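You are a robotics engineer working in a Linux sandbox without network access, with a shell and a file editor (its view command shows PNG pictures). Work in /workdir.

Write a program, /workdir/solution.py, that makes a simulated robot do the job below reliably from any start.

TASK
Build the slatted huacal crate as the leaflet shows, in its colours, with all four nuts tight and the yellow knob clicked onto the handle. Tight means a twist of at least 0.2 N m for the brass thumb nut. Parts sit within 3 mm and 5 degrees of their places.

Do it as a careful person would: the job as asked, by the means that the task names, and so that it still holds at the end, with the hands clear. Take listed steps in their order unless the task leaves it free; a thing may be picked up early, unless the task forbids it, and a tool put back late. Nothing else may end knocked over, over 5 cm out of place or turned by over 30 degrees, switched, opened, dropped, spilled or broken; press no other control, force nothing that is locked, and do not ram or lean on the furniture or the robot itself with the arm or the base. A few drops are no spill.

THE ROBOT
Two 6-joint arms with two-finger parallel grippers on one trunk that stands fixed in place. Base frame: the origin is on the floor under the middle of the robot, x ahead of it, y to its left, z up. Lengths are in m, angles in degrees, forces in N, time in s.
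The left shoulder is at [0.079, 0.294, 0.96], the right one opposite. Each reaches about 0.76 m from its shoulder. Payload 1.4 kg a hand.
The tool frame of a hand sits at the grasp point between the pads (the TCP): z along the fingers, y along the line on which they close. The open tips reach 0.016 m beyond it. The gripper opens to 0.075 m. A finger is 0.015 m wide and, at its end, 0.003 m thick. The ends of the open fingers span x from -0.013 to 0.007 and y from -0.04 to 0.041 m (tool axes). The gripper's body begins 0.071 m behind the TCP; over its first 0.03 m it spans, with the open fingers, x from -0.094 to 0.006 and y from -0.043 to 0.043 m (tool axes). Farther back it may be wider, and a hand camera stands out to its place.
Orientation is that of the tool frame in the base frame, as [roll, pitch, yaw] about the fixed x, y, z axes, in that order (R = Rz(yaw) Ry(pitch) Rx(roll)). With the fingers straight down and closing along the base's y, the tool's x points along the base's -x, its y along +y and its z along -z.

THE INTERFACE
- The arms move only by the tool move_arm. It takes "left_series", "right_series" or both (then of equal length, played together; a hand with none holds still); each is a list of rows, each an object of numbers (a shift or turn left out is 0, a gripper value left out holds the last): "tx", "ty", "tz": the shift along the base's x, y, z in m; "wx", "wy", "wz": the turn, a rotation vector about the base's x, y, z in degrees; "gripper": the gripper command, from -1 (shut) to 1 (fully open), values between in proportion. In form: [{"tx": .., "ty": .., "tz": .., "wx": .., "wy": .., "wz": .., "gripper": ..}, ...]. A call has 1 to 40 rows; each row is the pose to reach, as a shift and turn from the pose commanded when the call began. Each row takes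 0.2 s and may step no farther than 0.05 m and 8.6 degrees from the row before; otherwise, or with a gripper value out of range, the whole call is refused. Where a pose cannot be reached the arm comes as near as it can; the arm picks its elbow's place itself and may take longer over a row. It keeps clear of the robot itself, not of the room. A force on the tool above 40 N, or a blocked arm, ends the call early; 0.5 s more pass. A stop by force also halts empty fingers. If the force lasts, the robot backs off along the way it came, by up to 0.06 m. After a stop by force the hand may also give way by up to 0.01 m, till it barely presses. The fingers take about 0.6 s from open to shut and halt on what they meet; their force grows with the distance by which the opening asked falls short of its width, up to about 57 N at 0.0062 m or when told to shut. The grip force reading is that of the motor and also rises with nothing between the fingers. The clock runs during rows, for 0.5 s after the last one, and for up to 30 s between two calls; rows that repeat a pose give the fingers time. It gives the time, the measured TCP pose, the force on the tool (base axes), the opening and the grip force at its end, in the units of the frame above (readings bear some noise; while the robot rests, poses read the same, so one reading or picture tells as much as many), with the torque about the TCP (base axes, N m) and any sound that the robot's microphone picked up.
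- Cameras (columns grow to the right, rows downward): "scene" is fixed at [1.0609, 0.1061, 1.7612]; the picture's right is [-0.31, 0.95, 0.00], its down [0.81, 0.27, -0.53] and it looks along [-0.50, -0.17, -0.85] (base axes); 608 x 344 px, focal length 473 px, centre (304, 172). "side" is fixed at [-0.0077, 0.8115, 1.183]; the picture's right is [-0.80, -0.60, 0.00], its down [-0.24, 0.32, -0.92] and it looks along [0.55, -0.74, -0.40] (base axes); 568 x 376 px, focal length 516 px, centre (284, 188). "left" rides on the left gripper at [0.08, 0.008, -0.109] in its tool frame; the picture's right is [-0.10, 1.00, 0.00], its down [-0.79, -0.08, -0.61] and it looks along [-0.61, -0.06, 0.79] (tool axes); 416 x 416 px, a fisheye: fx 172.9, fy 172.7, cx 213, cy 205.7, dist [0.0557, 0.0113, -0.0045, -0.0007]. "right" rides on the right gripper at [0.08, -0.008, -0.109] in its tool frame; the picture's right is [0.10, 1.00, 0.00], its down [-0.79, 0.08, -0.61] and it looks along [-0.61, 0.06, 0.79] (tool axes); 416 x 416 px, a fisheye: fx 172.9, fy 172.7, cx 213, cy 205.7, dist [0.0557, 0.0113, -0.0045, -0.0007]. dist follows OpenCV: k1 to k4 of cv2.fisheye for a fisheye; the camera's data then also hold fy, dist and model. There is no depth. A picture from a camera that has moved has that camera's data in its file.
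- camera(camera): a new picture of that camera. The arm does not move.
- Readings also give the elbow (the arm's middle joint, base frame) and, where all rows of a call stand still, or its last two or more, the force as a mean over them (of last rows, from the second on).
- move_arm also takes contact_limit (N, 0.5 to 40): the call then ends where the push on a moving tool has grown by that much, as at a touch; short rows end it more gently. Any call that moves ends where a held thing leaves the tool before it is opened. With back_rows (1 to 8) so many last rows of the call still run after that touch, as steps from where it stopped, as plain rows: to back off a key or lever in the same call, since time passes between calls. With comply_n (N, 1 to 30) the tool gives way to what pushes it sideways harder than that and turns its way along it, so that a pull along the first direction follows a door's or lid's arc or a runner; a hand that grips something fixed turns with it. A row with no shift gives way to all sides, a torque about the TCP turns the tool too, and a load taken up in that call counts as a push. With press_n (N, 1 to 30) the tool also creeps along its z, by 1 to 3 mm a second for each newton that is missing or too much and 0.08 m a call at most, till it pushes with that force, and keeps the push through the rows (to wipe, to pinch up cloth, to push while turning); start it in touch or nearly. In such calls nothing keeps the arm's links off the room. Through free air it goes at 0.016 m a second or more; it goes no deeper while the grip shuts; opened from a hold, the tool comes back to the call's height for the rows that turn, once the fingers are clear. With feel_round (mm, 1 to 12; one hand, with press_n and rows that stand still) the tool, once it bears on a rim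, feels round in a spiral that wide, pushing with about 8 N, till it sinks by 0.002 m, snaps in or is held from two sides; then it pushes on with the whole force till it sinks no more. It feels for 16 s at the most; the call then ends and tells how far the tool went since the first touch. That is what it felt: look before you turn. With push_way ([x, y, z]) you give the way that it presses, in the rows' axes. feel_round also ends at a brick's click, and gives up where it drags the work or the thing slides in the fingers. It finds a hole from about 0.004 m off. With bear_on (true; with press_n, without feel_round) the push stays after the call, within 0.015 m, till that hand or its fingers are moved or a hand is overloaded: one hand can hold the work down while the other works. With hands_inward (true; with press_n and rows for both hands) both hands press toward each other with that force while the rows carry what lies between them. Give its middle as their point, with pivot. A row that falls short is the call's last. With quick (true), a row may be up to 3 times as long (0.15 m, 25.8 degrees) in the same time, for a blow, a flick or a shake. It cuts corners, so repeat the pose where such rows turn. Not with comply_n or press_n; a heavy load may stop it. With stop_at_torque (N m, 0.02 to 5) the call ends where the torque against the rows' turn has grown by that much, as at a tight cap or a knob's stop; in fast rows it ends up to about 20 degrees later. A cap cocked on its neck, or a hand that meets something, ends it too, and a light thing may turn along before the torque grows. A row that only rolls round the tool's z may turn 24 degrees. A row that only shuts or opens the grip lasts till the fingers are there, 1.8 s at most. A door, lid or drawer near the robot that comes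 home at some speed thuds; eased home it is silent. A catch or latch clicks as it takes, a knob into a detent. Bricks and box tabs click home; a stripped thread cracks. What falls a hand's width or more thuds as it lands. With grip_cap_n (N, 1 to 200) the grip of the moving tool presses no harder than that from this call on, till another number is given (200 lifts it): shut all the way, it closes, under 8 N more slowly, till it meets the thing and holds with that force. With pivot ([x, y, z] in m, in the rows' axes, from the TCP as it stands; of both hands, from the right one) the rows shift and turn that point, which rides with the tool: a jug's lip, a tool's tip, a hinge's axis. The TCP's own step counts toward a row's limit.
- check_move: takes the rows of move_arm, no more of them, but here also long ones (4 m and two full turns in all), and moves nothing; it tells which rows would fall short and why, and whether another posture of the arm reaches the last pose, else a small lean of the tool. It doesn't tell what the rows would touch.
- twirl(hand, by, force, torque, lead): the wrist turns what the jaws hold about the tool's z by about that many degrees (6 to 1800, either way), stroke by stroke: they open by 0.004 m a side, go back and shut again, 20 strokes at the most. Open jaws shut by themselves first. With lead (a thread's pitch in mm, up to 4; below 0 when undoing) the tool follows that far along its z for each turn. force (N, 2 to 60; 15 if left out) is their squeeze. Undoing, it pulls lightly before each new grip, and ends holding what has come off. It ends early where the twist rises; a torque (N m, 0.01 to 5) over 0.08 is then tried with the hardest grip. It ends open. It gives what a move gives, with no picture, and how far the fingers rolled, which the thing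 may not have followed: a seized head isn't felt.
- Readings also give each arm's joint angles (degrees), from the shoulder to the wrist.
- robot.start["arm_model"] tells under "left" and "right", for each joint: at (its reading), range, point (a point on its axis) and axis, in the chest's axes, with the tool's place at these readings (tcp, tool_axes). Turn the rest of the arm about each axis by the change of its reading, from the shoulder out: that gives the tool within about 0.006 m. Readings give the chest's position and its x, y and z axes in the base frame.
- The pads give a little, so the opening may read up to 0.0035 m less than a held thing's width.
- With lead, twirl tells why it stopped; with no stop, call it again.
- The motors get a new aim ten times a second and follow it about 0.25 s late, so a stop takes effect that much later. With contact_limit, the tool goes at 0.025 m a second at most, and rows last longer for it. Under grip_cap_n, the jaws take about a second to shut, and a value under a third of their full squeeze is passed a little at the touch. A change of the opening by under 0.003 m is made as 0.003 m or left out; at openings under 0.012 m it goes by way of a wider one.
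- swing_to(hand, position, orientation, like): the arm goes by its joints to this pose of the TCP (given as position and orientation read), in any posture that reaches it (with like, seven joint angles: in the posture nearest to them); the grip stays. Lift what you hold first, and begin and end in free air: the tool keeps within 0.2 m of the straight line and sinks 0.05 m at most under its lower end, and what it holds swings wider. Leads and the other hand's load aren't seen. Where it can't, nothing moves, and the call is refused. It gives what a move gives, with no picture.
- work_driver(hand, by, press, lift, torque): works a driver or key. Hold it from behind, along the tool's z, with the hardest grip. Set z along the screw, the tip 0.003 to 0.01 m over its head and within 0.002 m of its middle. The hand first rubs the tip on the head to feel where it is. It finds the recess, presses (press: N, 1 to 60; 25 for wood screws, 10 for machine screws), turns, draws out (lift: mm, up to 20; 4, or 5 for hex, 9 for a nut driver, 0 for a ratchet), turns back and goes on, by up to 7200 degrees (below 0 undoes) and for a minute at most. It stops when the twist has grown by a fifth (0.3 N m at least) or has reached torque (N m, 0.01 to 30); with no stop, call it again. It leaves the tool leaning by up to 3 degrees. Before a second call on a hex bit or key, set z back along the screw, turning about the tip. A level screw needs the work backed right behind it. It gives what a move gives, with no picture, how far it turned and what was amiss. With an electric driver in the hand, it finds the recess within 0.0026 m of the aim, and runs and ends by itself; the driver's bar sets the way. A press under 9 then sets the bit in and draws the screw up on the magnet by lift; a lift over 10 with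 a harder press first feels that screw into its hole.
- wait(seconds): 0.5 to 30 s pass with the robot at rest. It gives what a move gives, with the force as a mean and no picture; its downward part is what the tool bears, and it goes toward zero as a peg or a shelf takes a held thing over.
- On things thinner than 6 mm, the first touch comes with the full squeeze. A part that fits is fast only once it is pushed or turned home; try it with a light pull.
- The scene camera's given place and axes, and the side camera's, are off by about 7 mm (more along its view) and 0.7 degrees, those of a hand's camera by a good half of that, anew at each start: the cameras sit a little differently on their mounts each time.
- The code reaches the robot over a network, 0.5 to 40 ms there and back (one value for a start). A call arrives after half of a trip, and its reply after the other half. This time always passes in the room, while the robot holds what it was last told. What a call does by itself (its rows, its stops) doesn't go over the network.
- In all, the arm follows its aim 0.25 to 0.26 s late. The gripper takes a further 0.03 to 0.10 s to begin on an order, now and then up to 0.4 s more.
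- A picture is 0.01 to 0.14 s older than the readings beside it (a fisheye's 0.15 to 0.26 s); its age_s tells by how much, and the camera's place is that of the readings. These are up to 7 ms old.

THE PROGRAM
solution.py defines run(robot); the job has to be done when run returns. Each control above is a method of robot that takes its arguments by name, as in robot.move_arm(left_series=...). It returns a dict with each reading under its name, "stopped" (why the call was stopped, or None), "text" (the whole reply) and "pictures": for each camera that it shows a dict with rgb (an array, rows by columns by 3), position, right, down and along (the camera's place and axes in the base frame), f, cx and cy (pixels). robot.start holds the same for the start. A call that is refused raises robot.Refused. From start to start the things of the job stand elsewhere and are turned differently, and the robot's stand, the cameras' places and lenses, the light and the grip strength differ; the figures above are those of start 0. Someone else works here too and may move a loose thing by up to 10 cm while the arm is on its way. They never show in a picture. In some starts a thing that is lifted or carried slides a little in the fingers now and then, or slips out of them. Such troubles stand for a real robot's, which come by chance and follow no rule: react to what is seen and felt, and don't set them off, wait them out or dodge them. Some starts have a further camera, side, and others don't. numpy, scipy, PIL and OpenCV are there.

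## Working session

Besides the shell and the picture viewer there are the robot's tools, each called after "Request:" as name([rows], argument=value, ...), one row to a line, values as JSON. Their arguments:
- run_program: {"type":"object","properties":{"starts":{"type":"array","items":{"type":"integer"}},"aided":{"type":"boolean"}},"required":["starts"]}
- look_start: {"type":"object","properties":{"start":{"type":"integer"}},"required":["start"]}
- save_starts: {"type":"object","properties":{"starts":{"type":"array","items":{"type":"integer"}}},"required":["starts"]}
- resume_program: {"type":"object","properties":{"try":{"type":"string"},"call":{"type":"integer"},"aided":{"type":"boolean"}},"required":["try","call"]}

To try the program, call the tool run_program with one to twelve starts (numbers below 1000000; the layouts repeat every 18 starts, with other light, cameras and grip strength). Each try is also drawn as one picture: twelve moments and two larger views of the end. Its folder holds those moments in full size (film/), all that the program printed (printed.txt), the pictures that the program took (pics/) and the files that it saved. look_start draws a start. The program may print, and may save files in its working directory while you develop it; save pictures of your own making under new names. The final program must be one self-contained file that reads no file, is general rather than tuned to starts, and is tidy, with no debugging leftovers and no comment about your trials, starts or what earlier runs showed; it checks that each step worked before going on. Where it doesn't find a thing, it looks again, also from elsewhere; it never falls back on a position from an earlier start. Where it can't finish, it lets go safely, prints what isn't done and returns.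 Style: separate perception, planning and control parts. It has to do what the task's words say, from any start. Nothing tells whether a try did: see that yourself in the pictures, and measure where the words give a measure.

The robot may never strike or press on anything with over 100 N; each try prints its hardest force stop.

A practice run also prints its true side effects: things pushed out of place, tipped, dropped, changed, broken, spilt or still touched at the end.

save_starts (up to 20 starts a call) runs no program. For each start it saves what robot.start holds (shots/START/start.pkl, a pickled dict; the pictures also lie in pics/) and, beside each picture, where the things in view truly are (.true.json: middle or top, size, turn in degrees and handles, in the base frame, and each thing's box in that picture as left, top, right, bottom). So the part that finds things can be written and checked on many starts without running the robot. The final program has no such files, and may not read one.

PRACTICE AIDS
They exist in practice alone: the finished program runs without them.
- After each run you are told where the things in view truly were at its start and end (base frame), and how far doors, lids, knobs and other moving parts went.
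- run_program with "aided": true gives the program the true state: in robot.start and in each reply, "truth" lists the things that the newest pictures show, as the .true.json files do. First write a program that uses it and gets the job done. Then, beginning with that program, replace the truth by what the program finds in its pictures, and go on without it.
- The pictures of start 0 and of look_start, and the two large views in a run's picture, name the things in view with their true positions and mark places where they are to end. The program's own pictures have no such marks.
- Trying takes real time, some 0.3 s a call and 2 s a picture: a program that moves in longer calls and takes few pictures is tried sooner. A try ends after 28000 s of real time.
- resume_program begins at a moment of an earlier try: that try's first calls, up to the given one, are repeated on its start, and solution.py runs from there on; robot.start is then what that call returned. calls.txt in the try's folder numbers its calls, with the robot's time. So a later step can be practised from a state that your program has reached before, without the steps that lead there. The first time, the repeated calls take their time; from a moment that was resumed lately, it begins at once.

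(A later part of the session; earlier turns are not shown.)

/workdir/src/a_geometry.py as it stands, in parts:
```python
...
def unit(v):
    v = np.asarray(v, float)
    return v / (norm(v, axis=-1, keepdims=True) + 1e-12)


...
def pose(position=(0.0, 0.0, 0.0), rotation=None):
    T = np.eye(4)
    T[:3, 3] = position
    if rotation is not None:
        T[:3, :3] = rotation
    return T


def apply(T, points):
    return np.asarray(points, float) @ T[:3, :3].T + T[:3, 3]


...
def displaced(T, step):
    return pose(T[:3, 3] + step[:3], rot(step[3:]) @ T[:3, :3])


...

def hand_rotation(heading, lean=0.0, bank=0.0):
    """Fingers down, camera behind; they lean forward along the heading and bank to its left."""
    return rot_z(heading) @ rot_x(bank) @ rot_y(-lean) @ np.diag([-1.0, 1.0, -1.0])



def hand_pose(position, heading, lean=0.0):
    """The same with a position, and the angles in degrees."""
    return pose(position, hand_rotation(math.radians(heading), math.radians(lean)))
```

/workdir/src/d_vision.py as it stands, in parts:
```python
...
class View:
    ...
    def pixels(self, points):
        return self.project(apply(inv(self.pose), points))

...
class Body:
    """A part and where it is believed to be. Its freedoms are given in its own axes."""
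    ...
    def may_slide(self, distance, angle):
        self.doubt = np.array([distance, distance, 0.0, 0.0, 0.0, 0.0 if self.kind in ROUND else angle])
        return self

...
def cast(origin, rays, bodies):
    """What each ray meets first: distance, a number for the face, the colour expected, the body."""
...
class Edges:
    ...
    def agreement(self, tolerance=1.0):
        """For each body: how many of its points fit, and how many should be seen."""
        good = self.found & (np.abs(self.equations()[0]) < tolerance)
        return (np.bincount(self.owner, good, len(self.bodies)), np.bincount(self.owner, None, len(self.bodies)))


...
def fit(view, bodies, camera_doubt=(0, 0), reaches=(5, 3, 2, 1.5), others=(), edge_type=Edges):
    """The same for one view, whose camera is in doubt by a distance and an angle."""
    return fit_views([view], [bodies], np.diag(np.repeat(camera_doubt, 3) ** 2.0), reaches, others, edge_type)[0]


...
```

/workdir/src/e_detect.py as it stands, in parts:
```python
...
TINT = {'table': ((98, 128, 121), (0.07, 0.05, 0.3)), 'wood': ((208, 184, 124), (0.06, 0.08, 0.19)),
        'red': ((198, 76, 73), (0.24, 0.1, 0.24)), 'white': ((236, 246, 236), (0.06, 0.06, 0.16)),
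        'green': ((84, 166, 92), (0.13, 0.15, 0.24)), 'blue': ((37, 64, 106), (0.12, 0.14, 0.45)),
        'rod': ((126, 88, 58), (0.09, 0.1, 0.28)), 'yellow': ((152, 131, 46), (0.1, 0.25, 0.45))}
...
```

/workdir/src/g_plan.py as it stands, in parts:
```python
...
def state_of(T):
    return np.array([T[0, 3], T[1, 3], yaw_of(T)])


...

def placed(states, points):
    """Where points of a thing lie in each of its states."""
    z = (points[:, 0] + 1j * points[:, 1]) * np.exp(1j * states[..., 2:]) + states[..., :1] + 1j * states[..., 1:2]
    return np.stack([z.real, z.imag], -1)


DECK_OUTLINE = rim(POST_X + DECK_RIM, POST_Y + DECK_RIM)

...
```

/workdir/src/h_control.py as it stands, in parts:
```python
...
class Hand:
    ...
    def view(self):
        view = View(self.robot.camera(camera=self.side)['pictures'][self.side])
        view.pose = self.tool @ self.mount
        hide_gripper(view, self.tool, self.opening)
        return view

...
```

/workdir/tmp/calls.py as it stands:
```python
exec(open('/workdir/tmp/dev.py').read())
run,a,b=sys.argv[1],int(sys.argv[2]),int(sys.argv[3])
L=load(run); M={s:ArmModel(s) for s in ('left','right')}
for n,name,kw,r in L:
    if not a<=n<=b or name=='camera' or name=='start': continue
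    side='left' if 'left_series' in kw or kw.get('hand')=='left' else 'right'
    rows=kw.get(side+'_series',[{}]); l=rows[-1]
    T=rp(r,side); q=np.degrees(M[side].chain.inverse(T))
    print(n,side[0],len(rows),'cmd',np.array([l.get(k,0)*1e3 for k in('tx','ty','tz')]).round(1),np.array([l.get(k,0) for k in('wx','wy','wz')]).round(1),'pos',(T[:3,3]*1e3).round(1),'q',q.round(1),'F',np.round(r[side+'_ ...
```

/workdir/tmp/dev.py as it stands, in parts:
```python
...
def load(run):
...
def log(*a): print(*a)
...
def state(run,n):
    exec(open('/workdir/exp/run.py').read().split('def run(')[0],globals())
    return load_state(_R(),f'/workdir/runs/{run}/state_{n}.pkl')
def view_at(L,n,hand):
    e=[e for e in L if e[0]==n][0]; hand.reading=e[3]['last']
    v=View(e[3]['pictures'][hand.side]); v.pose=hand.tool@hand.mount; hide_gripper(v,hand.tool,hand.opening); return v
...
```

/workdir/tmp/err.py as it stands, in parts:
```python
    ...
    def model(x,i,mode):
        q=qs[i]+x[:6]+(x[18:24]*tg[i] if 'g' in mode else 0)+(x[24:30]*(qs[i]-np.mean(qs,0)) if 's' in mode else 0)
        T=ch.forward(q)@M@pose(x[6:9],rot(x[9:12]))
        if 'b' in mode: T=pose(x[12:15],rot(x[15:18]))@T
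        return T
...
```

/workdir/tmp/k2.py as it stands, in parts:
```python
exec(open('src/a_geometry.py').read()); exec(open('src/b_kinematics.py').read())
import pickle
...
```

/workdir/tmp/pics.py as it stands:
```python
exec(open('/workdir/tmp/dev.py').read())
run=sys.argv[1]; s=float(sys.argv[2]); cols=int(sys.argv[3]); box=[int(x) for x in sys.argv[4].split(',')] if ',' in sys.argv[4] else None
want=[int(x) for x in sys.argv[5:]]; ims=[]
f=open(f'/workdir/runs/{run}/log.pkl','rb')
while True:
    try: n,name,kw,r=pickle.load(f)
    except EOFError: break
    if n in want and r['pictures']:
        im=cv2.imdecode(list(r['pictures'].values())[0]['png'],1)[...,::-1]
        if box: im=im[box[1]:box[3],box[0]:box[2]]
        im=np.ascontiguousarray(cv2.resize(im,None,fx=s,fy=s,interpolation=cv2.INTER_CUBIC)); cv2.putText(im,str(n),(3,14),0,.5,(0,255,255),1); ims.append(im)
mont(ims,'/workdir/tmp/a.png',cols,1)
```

```bash
cd /workdir; cut -c1-200 runs/021_start9/dev.txt
```

```text
== step 0 call 729 cpu 1
pick right rest [ 0.3   -0.309  0.74 ] grasp 0.07 18.0 True t 922.7
    look 732 [1.7 0.7 0.5] 0.28  flo0/0 *res77/90
    look 734 [-0.2 -0.1  0. ] 0.04  flo0/0 *res69/86
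    at [-0.4  0.  -0.3]
    width 0.0394 0.04
put right rest [ 0.4  -0.3   0.74] -45.0
    look 743 [0. 0. 0.] 0.0  flo0/0
      load 49/65 49/65 [-0.1  0.6  0.3] [ 0.   0.  -0.3]
    look 750 [-0.7 -0.4  0.5] 0.09  flo0/0 *res76/91
== step 1 call 750 cpu 2
pick right rod [ 0.399 -0.299  0.74 ] grasp -0.11 32.0 True t 951.0
    look 752 [ 0.2 -0.3  0.6] 0.31  flo132/352 *rod36/63
    look 755 [ 0.5  1.1 -0.2] 0.23  flo76/270 *rod21/48
    at [-0.4 -0.5  1.1]
    width 0.0226 0.024
rod right t 964.0
    look 766 [-0.5 -0.2 -0.8] 0.34 
      load 10/13 10/13 [0.1 0.  0.7] [-0.   0.3 -0. ]
    over [ 1.7 -3.2 19. ]
    look 769 [-0.1  0.2 -0.4] 0.14 
      load 6/13 6/13 [-0.   0.  -0.1] [ 0.  0. -0.]
    over [-1.1  0.2  4.9]
    look 771 [0.1 0.5 0.1] 0.1 
      load 6/13 6/13 [ 0.  0. -0.] [ 0.  0. -0.]
    over [-1.4  0.7  0.2]
    look 773 [-0.2  0.5 -0.2] 0.08 
      load 6/13 6/13 [ 0. -0. -0.] [0. 0. 0.]
    over [0.3 0.7 0.1]
    peck [0. 0.] [ -0.5   0.3 -12.3] [ 0.8  0.4 -0.7]
    look 777 [0.8 0.1 0. ] 0.17  *flo117/190
      load 11/13 11/13 [0. 0. 0.] [ 0.  0. -0.]
      seen [  0.2  -1.5 -11.6]
    look 779 [ 0.3 -0.3 -0.3] 0.1  *flo172/306
      load 11/13 11/13 [0.1 0.1 0.1] [ 0. -0. -0.]
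      at [  0.8   2.4 150.1] [ 0.1 -0.4 -0.5]
    look 781 [-0.1  0.5  1.1] 0.43  *flo51/389
      load 9/13 9/13 [ 0.1 -0.1 -0. ] [-0.  -0.1  0.1]
      at [-4.8 -7.4 96.1] [ 0.2 -1.8  0.6]
    look 783 [ 0.2 -0.4  0.3] 0.18  *flo32/481
      load 5/13 9/17 [ 1.9 -0.1 11.3] [ 0.  -5.6  0.1]
      at [16.  -3.8 50.3] [-0.3 -2.1  0.6]
    over [16.  -3.8 18.3]
    look 786 [-0.1 -0.6  0.8] 0.06  *flo31/479
      load 9/17 9/17 [-0.   0.  -0.1] [-0.  -0.  -0.1]
    over [ 6.4 -0.1  5.4]
    look 789 [ 0.3  0.3 -0.9] 0.09  *flo36/473
      load 8/16 8/16 [ 0.  -0.2 -0.2] [0. 0. 0.]
    over [ 3.4 -2.1  3.4]
    look 791 [ 0.1  1.1 -1. ] 0.24  *flo42/480
      load 8/16 8/16 [-0.  -0.  -0.2] [-0.  -0.  -0.1]
    over [2.  2.9 2.4]
    look 794 [ 0.3  0.7 -0.8] 0.18  *flo45/485
      load 7/16 7/16 [ 0.   0.  -0.1] [ 0.   0.  -0.1]
    over [2.6 2.5 0.8]
    look 797 [0.2 0.1 0. ] 0.05  *flo44/482
      load 7/15 7/15 [-0.   0.1 -0.1] [-0.  -0.  -0.1]
    peck [0. 0.] [-4.8  0.1 -7.4] [-0.8 -0.9 -0.7]
    look 802 [ 0.1 -0.2 -0.5] 0.12  *flo45/497
      load 3/14 3/14 [-0.   0.  -0.2] [-0.  -0.1 -0. ]
      seen [-5.4  0.2 -3.7]
    peck [1.7 0. ] [-5.9 -0.3 -3. ] [-0.8 -2.7  0. ]
    look 807 [-0.1 -0.2 -0.1] 0.07  *flo42/496
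      load 1/15 4/17 [-7.8  0.   0.6] [-0.  1. -0.]
      seen [-6.4 -0.6 -1.7]
    peck [-1.7  0. ] [-5.1 -0.1 -4. ] [-0.6 -3.6  1.5]
    look 812 [0.  0.1 0. ] 0.09  *flo51/508
      load 1/15 4/18 [16.  -0.  -0.5] [ 0.  -0.2  0.1]
      seen [-5.5 -0.  -4.2]
    peck [-0.8  1.5] [-5.4 -0.  -2.5] [-2.1 -3.3 -1.2]
    look 816 [-0.1 -0.1  0.2] 0.1  *flo49/502
      load 1/15 4/16 [-7.7 -0.   0.5] [0.  1.1 0.1]
      seen [-6.1 -0.6 -3.3]
    peck [ 0.8 -1.5] [-4.4 -1.7 -3.2] [-1.3 -2.6 -0.3]
    look 820 [ 0.   0.1 -0.3] 0.02  *flo47/504
      load 2/14 2/14 [-0.  -0.  -0.3] [-0.  -0.1  0. ]
      seen [-4.1 -1.2 -2. ]
    peck [-0.8 -1.5] [-6.3 -0.1 -3.2] [-1.6 -3.7  2. ]
    look 825 [-0.   0.5 -0.4] 0.05  *flo46/505
      load 1/14 5/17 [16.  -0.  -0.6] [ 0.  -0.2  0. ]
      seen [-5.9  0.2 -2.3]
    peck [0.8 1.5] [-3.4 -0.3 -2.9] [-1.  -2.9 -0.7]
    look 830 [-0.  -0.4  0.3] 0.09  *flo48/507
      load 2/15 2/15 [-0.   0.  -0.4] [ 0.  -0.2 -0. ]
      seen [-4.3 -0.6 -3.3]
    peck [3.4 0. ] [-1.4 -0.4 -4.1] [-1.9 -3.  -1.2]
    look 835 [-0.  -0.1 -0. ] 0.03  *flo46/520
      load 1/15 4/17 [ 2.1 -0.1 11.2] [ 0.  -5.8  0.1]
      seen [-1.6 -0.8 -3.3]
    peck [-3.4  0. ] [ -3.9   2.  -10.3] [-0.8 -1.1 -0.3]
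    look 840 [ 0.1  0.6 -0.3] 0.22  *flo56/528
      load 3/16 3/16 [-0.   0.  -0.2] [-0.  -0.1 -0. ]
      seen [ -1.9   3.2 -10.1]
    look 842 [ 0.1 -0.8 -0.3] 0.15  *flo61/534
      load 2/17 2/17 [-0.   0.  -0.2] [-0.  -0.2 -0. ]
      home [-7.6 -0.3 11.5] [-0.8 -3.4  1.4]
== step 2 call 844 cpu 12
pick right knob [ 0.354 -0.34   0.74 ] grasp 0.0 0.0 True t 1074.7
    look 847 [ 0.3  0.4 -0.1] 0.18  flo0/0 *kno37/37
    look 850 [ 0.6 -0.2  0.5] 0.15  flo0/0 *kno34/40
    at [ 0.3 -0.8  0.5]
    width 0.0226 0.0236
put right knob [0.5  0.   0.74] -75.0
    look 861 [ 0.1  1.  -2.3] 0.86  flo155/669
      load 17/19 17/19 [-0.5  0.  -0. ] [ 0.  0. -0.]
    look 867 [-0.1 -0.8  1.1] 0.12  flo143/601 *kno34/35
== step 3 call 867 cpu 13
pick left knob [ 0.499 -0.001  0.74 ] grasp 0.0 38.0 True t 803.2
    look 870 [-0.   0.1  0.6] 0.58  flo144/843 *kno28/28
    look 872 [-0.5  0.2  4.5] 0.8  flo109/585 *kno28/28
    at [ 0.2 -0.1 -0. ]
    width 0.0226 0.0236
knob left t 1121.6
    look 885 [-0.3 -0.6 -0.4] 0.41  *flo132/862
    look 888 [ 0.1 -0.5 -0. ] 0.2  *flo110/755
    head 0.0226
    look 897 [ 0.1 -1.3  2.2] 0.14  *flo155/630
      load 11/11 11/11 [-0.3  0.1  0. ] [-0. -0. -0.]
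SETBACK the floor part is not where it was
== end call 897
```

View /workdir/runs/021_start9/film.png

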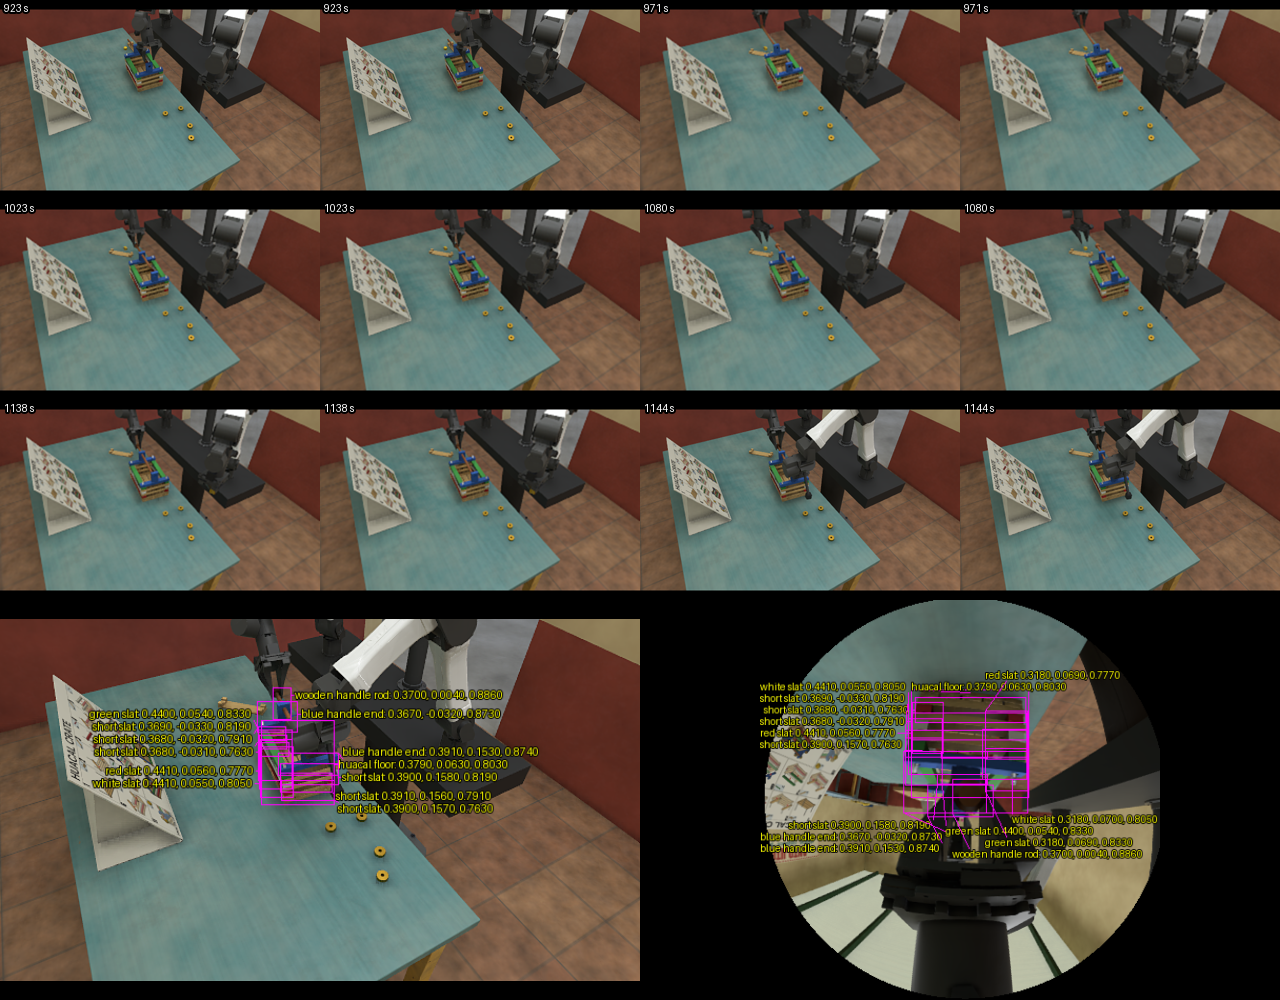

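```bash
cd /workdir && python3 tmp/pics.py 021_start9 3 3 130,110,290,310 766 773 777 779 781 783; python3 tmp/calls.py 021_start9 760 785
```

```text
760 r 1 cmd [0. 0. 0.] [0. 0. 0.] pos [ 318.9 -224.1  764.6] q [ 26.8  17.4 142.7   9.6  30.5  68.6] F [-0. -1.  0.] w 22.6 t 960.6  
761 r 2 cmd [0. 0. 0.] [0. 0. 0.] pos [ 318.9 -224.1  764.6] q [ 26.8  17.4 142.7   9.6  30.5  68.6] F [-0.  0.  0.] w 22.6 t 961.6  
762 r 4 cmd [ 1.   0.2 16.4] [-0.1  0.1 -0.1] pos [ 318.6 -224.8  778.8] q [ 26.7  14.4 141.6  14.1  30.5  68.6] F [ 0. -1. -0.] w 22.6 t 962.9  
763 r 3 cmd [-5.7  5.8 28.4] [-0.   0.1 -0. ] pos [ 311.6 -219.   807.2] q [ 28.5   8.2 139.9  23.1  30.5  70.5] F [-0. -0.  0.] w 22.6 t 964.0  
764 r 20 cmd [  -8.6 -115.6  101.2] [10.8 29.3 92.2] pos [ 306.9 -334.2  910.7] q [ -6.6   6.3 113.5  64.  -10.3 -54.1] F [ 2.  0. -1.] w 22.6 t 968.8  
765 r 10 cmd [ 38.5 -36.4 -12.9] [ 19.5 -19.5  35.9] pos [ 346.  -370.3  899.7] q [ -22.8   12.9  109.2   68.4  -29.3 -111.9] F [ 0.  1. -0.] w 22.6 t 971.4  
767 r 6 cmd [-1.7 15.5 -3.5] [ 0.8  0.3 -0.2] pos [ 342.5 -356.8  893.5] q [ -21.    12.1  111.9   66.2  -30.3 -109.7] F [ 0. -0.  0.] w 22.6 t 973.2  
768 r 6 cmd [0.4 1.2 1. ] [-0.  -0.1 -0.1] pos [ 342.6 -355.5  894.3] q [ -20.7   11.9  111.9   66.3  -30.3 -109.5] F [ 2. -0. -1.] w 22.6 t 974.9  
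770 r 6 cmd [0.5 4.7 0.4] [ 0.1 -0.2  0. ] pos [ 342.7 -351.   894.6] q [ -19.9   11.4  112.4   65.7  -30.4 -108.5] F [2. 0. 1.] w 22.6 t 976.9  
772 r 6 cmd [ 0.6 -0.  -0.1] [ 0.2 -0.3  0. ] pos [ 343.1 -350.9  894.6] q [ -20.1   11.5  112.4   65.8  -30.8 -108.9] F [ 1. -0. -0.] w 22.6 t 978.9  
774 r 1 cmd [-0.1  0.1 -0. ] [0. 0. 0.] pos [ 342.8 -350.3  894.7] q [ -20.    11.4  112.5   65.8  -30.8 -108.8] F [ 0. -1. -1.] w 22.6 t 979.8  
775 r 6 cmd [ 0.2  1.  -0.4] [ 0.  -0.1 -0.1] pos [ 343.8 -349.7  894.2] q [ -19.8   11.2  112.8   65.1  -30.8 -108.2] F [ 0. -1.  0.] w 22.6 t 981.5  
776 r 10 cmd [ 1.2 17.   0.1] [0.1 0.  0.2] pos [ 344.3 -332.4  894.1] q [ -16.6    9.6  114.7   62.9  -31.4 -104.7] F [ 1.  0. -1.] w 22.6 t 984.1  
778 r 7 cmd [ 8.8 54.5  0.1] [ 0.1 -0.   1.8] pos [ 353.  -277.8  894.9] q [ -5.7   8.1 116.2  57.5 -32.2 -94.3] F [ 0. -0. -0.] w 22.6 t 986.2  
780 r 8 cmd [ 0.8 60.6  0.2] [ 0.2 -0.  -1.7] pos [ 354.7 -223.2  896.8] q [  5.6   5.5 118.6  49.3 -30.7 -78.6] F [ 0. -2.  1.] w 22.6 t 988.6  
782 r 7 cmd [-1.6 56.8  0.8] [ 1.3  0.1 -0. ] pos [ 353.1 -170.7  895.8] q [ 15.5   5.4 119.4  42.2 -29.4 -66.2] F [-0. -2.  1.] w 22.6 t 991.1  
784 r 6 cmd [-1.4 12.6  1.9] [-4.6  0.7 -0.1] pos [ 354.7 -148.7  898.9] q [ 20.5   7.1 116.4  42.3 -26.1 -62. ] F [-0.  0. -0.] w 22.6 t 993.2  
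785 r 6 cmd [-2.2 -5.3 -0.6] [-1.3  0.5 -0.3] pos [ 354.7 -150.4  899.5] q [ 20.4   7.2 116.   43.  -25.9 -62.2] F [2. 1. 0.] w 22.6 t 995.0  
```

View /workdir/tmp/a.png

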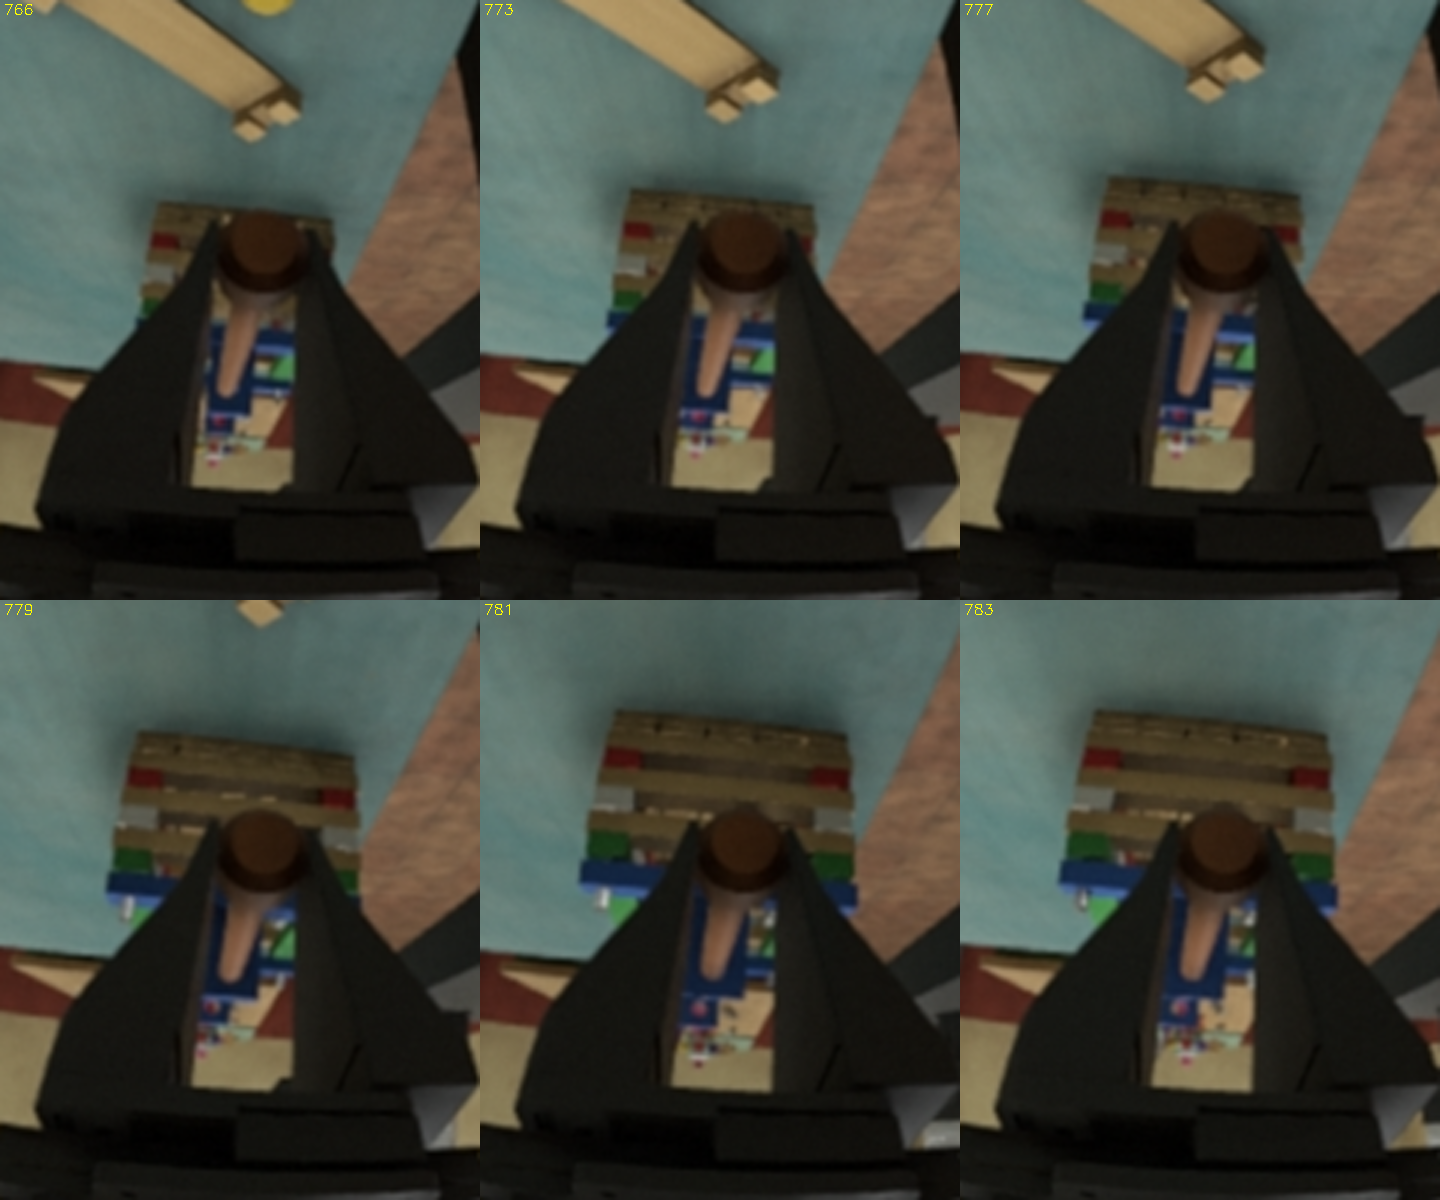

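```bash
cd /workdir && python3 tmp/pics.py 021_start9 3 3 130,90,300,310 842 888 897; python3 - <<'EOF'
exec(open('/workdir/tmp/dev.py').read())
L=load('021_start9')
for n,name,kw,r in L:
    if name=='camera' and 764<n<785:
        print(n,[(t['name'][:8],t['centre'],t['yaw']) for t in r['truth'] if t['name'][:4] in('huac','wood','blue')])
EOF
```

```text
766 [('huacal f', [0.37, -0.016, 0.803], 85.0), ('blue han', [0.363, -0.11, 0.873], -5.0), ('blue han', [0.379, 0.079, 0.873], 175.0), ('wooden h', [0.355, -0.26, 0.893], 172.0)]
769 [('huacal f', [0.37, -0.016, 0.803], 85.0), ('blue han', [0.363, -0.11, 0.873], -5.0), ('blue han', [0.379, 0.079, 0.873], 175.0), ('wooden h', [0.352, -0.246, 0.889], 175.0)]
771 [('huacal f', [0.37, -0.016, 0.803], 85.0), ('blue han', [0.363, -0.11, 0.873], -5.0), ('blue han', [0.379, 0.079, 0.873], 175.0), ('wooden h', [0.352, -0.242, 0.889], 175.0)]
773 [('huacal f', [0.37, -0.016, 0.803], 85.0), ('blue han', [0.363, -0.11, 0.873], -5.0), ('blue han', [0.379, 0.079, 0.873], 175.0), ('wooden h', [0.352, -0.241, 0.89], 177.0)]
777 [('huacal f', [0.37, -0.016, 0.803], 85.0), ('blue han', [0.362, -0.11, 0.873], -5.0), ('blue han', [0.379, 0.079, 0.873], 175.0), ('wooden h', [0.354, -0.223, 0.889], 177.0)]
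779 [('huacal f', [0.37, -0.016, 0.803], 85.0), ('blue han', [0.362, -0.11, 0.873], -5.0), ('blue han', [0.379, 0.079, 0.873], 175.0), ('wooden h', [0.358, -0.168, 0.89], 178.0)]
781 [('huacal f', [0.375, 0.01, 0.803], 84.0), ('blue han', [0.366, -0.081, 0.874], -6.0), ('blue han', [0.385, 0.105, 0.873], 174.0), ('wooden h', [0.363, -0.115, 0.891], 174.0)]
783 [('huacal f', [0.378, 0.062, 0.803], 83.0), ('blue han', [0.367, -0.029, 0.874], -7.0), ('blue han', [0.389, 0.157, 0.873], 173.0), ('wooden h', [0.364, -0.063, 0.89], 176.0)]
```

View /workdir/tmp/a.png

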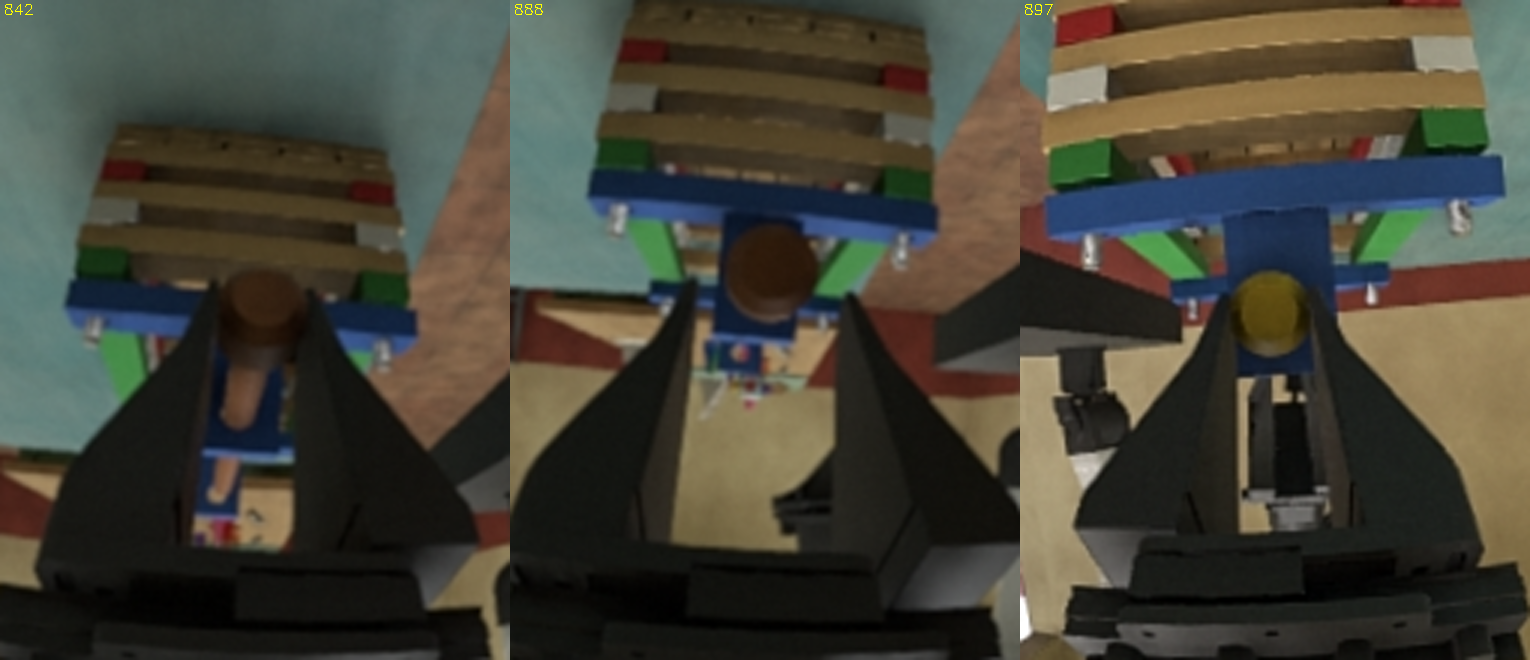

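```bash
cd /workdir && python3 - <<'EOF'
p='src/e_detect.py'; s=open(p).read()
s+='''

def hues(rgb):
    """The number of the table's or slats' colour that each colour is nearest to, whatever its brightness."""
    def chroma(c):
        c = np.log(np.asarray(c, np.float32) + 8)
        return c[..., ::2] - c[..., 1:2]

    known = chroma([TINT[name][0] for name in ('table', 'wood', 'red', 'white', 'green', 'blue')])
    return ((chroma(rgb)[..., None, :] - known) ** 2).sum(-1).argmin(-1)


def hue_scores(view, body, steps):
    """How well the body and the table round it show their colours if it has slid by each of these steps (x, y, yaw)."""
    eye, corners = view.pose[:3, 3], body.shape.edges[:, :3]
    low, high = corners.min(0) - (0.025, 0.025, 0.01), corners.max(0) + (0.025, 0.025, 0)
    rays = unit(apply(body.pose, np.random.default_rng(0).uniform(low, high, (500, 3))) - eye)
    depth, _, colour, _ = cast(eye, rays, [body])
    points = eye + depth[:, None] * rays - body.position
    near = norm(points[:, :2], axis=1) < body.shape.radius + 0.08
    points, expected = points[near], hues(colour[near])
    if not hasattr(view, 'hues'):
        view.hues = np.where(view.usable, hues(view.rgb), -1)
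    scores = []
    for part in np.array_split(steps, 1 + len(steps) // 400):
        xy = placed(part, points)
        uv = view.pixels(np.dstack([xy, np.broadcast_to(points[:, 2], xy.shape[:2])]) + body.position)
        column, row = np.moveaxis(np.clip(np.rint(uv).astype(int), 0, np.array(view.hues.shape[::-1]) - 1), -1, 0)
        seen = view.hues[row, column]
        scores.append(((seen == expected).sum(1) + 10) / ((seen >= 0).sum(1) + 30))
    return np.concatenate(scores)


def relocate(view, body):
    """The pose, up to a hand's width and more from where it was, at which a body best shows its colours."""
    copy = Body(body.kind, body.pose, body.shape)
    for distance, angle, count in ((0.13, 0.45, 11), (0.03, 0.2, 5), (0.008, 0.06, 3)):
        shifts = np.linspace(-distance, distance, 2 * count + 1)
        steps = np.stack(np.meshgrid(shifts, shifts, np.linspace(-angle, angle, 7)), -1).reshape(-1, 3)
        x, y, yaw = steps[(hue_scores(view, copy, steps) - 0.2 * norm(steps * (1, 1, 0.1), axis=1)).argmax()]
        copy.pose = displaced(copy.pose, np.array([x, y, 0, 0, 0, yaw]))
    return copy
'''
open(p,'w').write(s)
p='src/g_plan.py'; s=open(p).read()
a=s.index("def placed("); b=s.index("DECK_OUTLINE =")
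fn=s[a:b]; s=s[:a]+s[b:]
open(p,'w').write(s)
p='src/a_geometry.py'; s=open(p).read()
s=s.replace("def hand_rotation(",fn.replace("in each of its states.","in each of its states (x, y, yaw).")+"def hand_rotation(").replace("\n\n\n\ndef hand_pose","\n\n\ndef hand_pose")
open(p,'w').write(s)
EOF
cat > tmp/h2.py <<'EOF'
exec(open('/workdir/tmp/dev.py').read())
def truth_crate(r,J):
    t=[t for t in r['truth'] if t['name'].startswith('huacal')]
    return np.r_[t[0]['centre'][:2],t[0]['yaw']] if t else None
run,st=sys.argv[1],int(sys.argv[2]); L=load(run); J=state(run,st); crate=J.scene.crate; P0=crate.pose.copy()
rng=np.random.default_rng(1)
for n,name,kw,r in L:
    if name=='camera' and kw['camera'] in('left','right') and int(sys.argv[3])<=n<=int(sys.argv[4]) and (len(sys.argv)<6 or rng.random()<float(sys.argv[5])):
        h=J.hands[kw['camera']=='right']; h.model.drift=np.eye(4); v=view_at(L,n,h); tr=truth_crate(r,J)
        if tr is None or norm(v.pose[:3,3]-P0[:3,3])>.5: continue
        crate.pose=P0.copy(); s0=hue_scores(v,crate,np.zeros((1,3)))[0]
        crate.may_slide(.005,.05); V=v.pose.copy(); m,k=fit(v,[crate],(0,0),(7,4,2.5,1.5,1.5)).agreement(); s1=hue_scores(v,crate,np.zeros((1,3)))[0]; ref=state_of(crate.pose)
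        a=rng.uniform(0,6.28); crate.pose=displaced(P0,np.r_[rng.uniform(.02,.1)*np.array([np.cos(a),np.sin(a)]),0,0,0,rng.uniform(-.3,.3)]) if len(sys.argv)>5 else P0.copy()
        P1=crate.pose.copy()
        mw,kw_=fit(v,[crate],(0,0),(7,4,2.5,1.5,1.5)).agreement(); sw=hue_scores(v,crate,np.zeros((1,3)))[0]; crate.pose=P1
        t=time.time(); c=relocate(v,crate).may_slide(.005,.05); t=time.time()-t; m2,k2=fit(v,[c],(0,0),(7,4,2.5,1.5,1.5)).agreement()
        print(n,h.side[0],'hue %.2f %.2f edge %.2f | wrong hue %.2f edge %.2f | refound %.2f edge %.2f'%(s0,s1,m[0]/k[0],sw,mw[0]/max(1,kw_[0]),hue_scores(v,c,np.zeros((1,3)))[0],m2[0]/k2[0]),((state_of(c.pose)-ref)*(1e3,1e3,57.3)).round(),'true',((np.r_[tr[:2],np.radians(tr[2])]-ref)*(1e3,1e3,57.3)).round(),'%.1fs'%t)
EOF
python3 tmp/h2.py 021_start9 729 750 786;  python3 tmp/h2.py 021_start9 729 840 900; python3 tmp/h2.py 020_start9 777 730 1100 .15
```

```text
750 r hue 0.33 0.33 edge nan | wrong hue 0.33 edge 0.00 | refound 0.49 edge 0.00 [133. -44.  15.] true [ 0. -8. -1.] 0.2s
752 r hue 0.75 0.75 edge 0.35 | wrong hue 0.75 edge 0.35 | refound 0.75 edge 0.35 [-0. -0.  0.] true [-2. -6.  0.] 0.2s
755 r hue 0.68 0.68 edge 0.16 | wrong hue 0.68 edge 0.16 | refound 0.71 edge 0.22 [-6. -4.  3.] true [-5. -8.  2.] 0.2s
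777 r hue 0.58 0.59 edge 0.47 | wrong hue 0.59 edge 0.47 | refound 0.56 edge 0.33 [ 20.   7. -10.] true [  3. -11.  -3.] 0.2s
779 r hue 0.61 0.62 edge 0.48 | wrong hue 0.62 edge 0.48 | refound 0.62 edge 0.47 [-0. -0.  0.] true [  1. -11.  -1.] 0.2s
781 r hue 0.44 0.48 edge 0.11 | wrong hue 0.48 edge 0.11 | refound 0.65 edge 0.39 [ 8. 22.  0.] true [ 9. 12. -1.] 0.2s
783 r hue 0.28 0.26 edge 0.05 | wrong hue 0.26 edge 0.05 | refound 0.64 edge 0.41 [ 8. 88. -2.] true [10. 77. -4.] 0.2s
786 r hue 0.24 0.24 edge 0.06 | wrong hue 0.24 edge 0.06 | refound 0.66 edge 0.45 [ 7. 76. -1.] true [ 8. 67. -2.] 0.2s
840 r hue 0.23 0.24 edge 0.08 | wrong hue 0.24 edge 0.08 | refound 0.66 edge 0.37 [ 7. 79. -0.] true [ 9. 71. -1.] 0.3s
842 r hue 0.22 0.22 edge 0.06 | wrong hue 0.22 edge 0.06 | refound 0.64 edge 0.29 [ 7. 84. -1.] true [ 9. 75. -2.] 0.2s
847 r hue 0.33 0.33 edge nan | wrong hue 0.33 edge 0.00 | refound 0.56 edge 0.00 [ 29. -71.   0.] true [ 9. 73. -2.] 0.2s
850 r hue 0.33 0.33 edge nan | wrong hue 0.33 edge 0.00 | refound 0.53 edge 0.00 [ 112. -109.  -10.] true [ 9. 73. -2.] 0.2s
861 r hue 0.46 0.47 edge 0.09 | wrong hue 0.47 edge 0.09 | refound 0.80 edge 0.16 [ 9. 90. -1.] true [10. 76. -1.] 0.2s
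867 r hue 0.49 0.56 edge 0.12 | wrong hue 0.56 edge 0.12 | refound 0.83 edge 0.23 [ 6. 64.  0.] true [10. 66. -0.] 0.2s
870 l hue 0.44 0.43 edge 0.08 | wrong hue 0.43 edge 0.08 | refound 0.86 edge 0.26 [ 7. 79. -1.] true [11. 75. -1.] 0.3s
872 l hue 0.51 0.51 edge 0.07 | wrong hue 0.51 edge 0.07 | refound 0.86 edge 0.18 [ 6. 83. -1.] true [10. 74. -2.] 0.3s
885 r hue 0.27 0.28 edge 0.11 | wrong hue 0.28 edge 0.11 | refound 0.71 edge 0.49 [ 8. 80. -1.] true [ 9. 71. -1.] 0.3s
888 r hue 0.28 0.27 edge 0.09 | wrong hue 0.27 edge 0.09 | refound 0.73 edge 0.51 [ 7. 84. -1.] true [ 8. 76. -2.] 0.2s
897 l hue 0.37 0.36 edge 0.15 | wrong hue 0.36 edge 0.15 | refound 0.78 edge 0.31 [ 8. 72. -1.] true [10. 74. -2.] 0.2s
744 l hue 0.83 0.85 edge 0.50 | wrong hue 0.37 edge 0.04 | refound 0.85 edge 0.50 [-0.  0.  0.] true [ 1. -8. -0.] 0.4s
781 l hue 0.85 0.86 edge 0.59 | wrong hue 0.43 edge 0.04 | refound 0.86 edge 0.59 [-0.  0.  0.] true [ 0. -9. -0.] 0.4s
807 l hue 0.81 0.85 edge 0.45 | wrong hue 0.42 edge 0.09 | refound 0.85 edge 0.44 [-0. -0. -0.] true [ 2. -8. -0.] 0.3s
892 l hue 0.80 0.87 edge 0.46 | wrong hue 0.11 edge 0.06 | refound 0.87 edge 0.46 [ 0. -0. -0.] true [ 1. -6.  0.] 0.4s
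911 l hue 0.81 0.88 edge 0.45 | wrong hue 0.30 edge 0.06 | refound 0.88 edge 0.45 [-0.  0. -0.] true [ 2. -7.  1.] 0.4s
977 l hue 0.78 0.85 edge 0.39 | wrong hue 0.15 edge 0.05 | refound 0.85 edge 0.39 [-0.  0.  0.] true [ 2. -6. -0.] 0.3s
1080 l hue 0.78 0.80 edge 0.39 | wrong hue 0.17 edge 0.03 | refound 0.80 edge 0.39 [0. 0. 0.] true [-1. -7. -1.] 0.3s/workdir/tmp/h2.py:17: RuntimeWarning: invalid value encountered in scalar divide
  print(n,h.side[0],'hue %.2f %.2f edge %.2f | wrong hue %.2f edge %.2f | refound %.2f edge %.2f'%(s0,s1,m[0]/k[0],sw,mw[0]/max(1,kw_[0]),hue_scores(v,c,np.zeros((1,3)))[0],m2[0]/k2[0]),((state_of(c.pose)-ref)*(1e3,1e3,57.3)).round(),'true',((np.r_[tr[:2],np.radians(tr[2])]-ref)*(1e3,1e3,57.3)).round(),'%.1fs'%t)
/workdir/tmp/h2.py:17: RuntimeWarning: invalid value encountered in scalar divide
  print(n,h.side[0],'hue %.2f %.2f edge %.2f | wrong hue %.2f edge %.2f | refound %.2f edge %.2f'%(s0,s1,m[0]/k[0],sw,mw[0]/max(1,kw_[0]),hue_scores(v,c,np.zeros((1,3)))[0],m2[0]/k2[0]),((state_of(c.pose)-ref)*(1e3,1e3,57.3)).round(),'true',((np.r_[tr[:2],np.radians(tr[2])]-ref)*(1e3,1e3,57.3)).round(),'%.1fs'%t)
```

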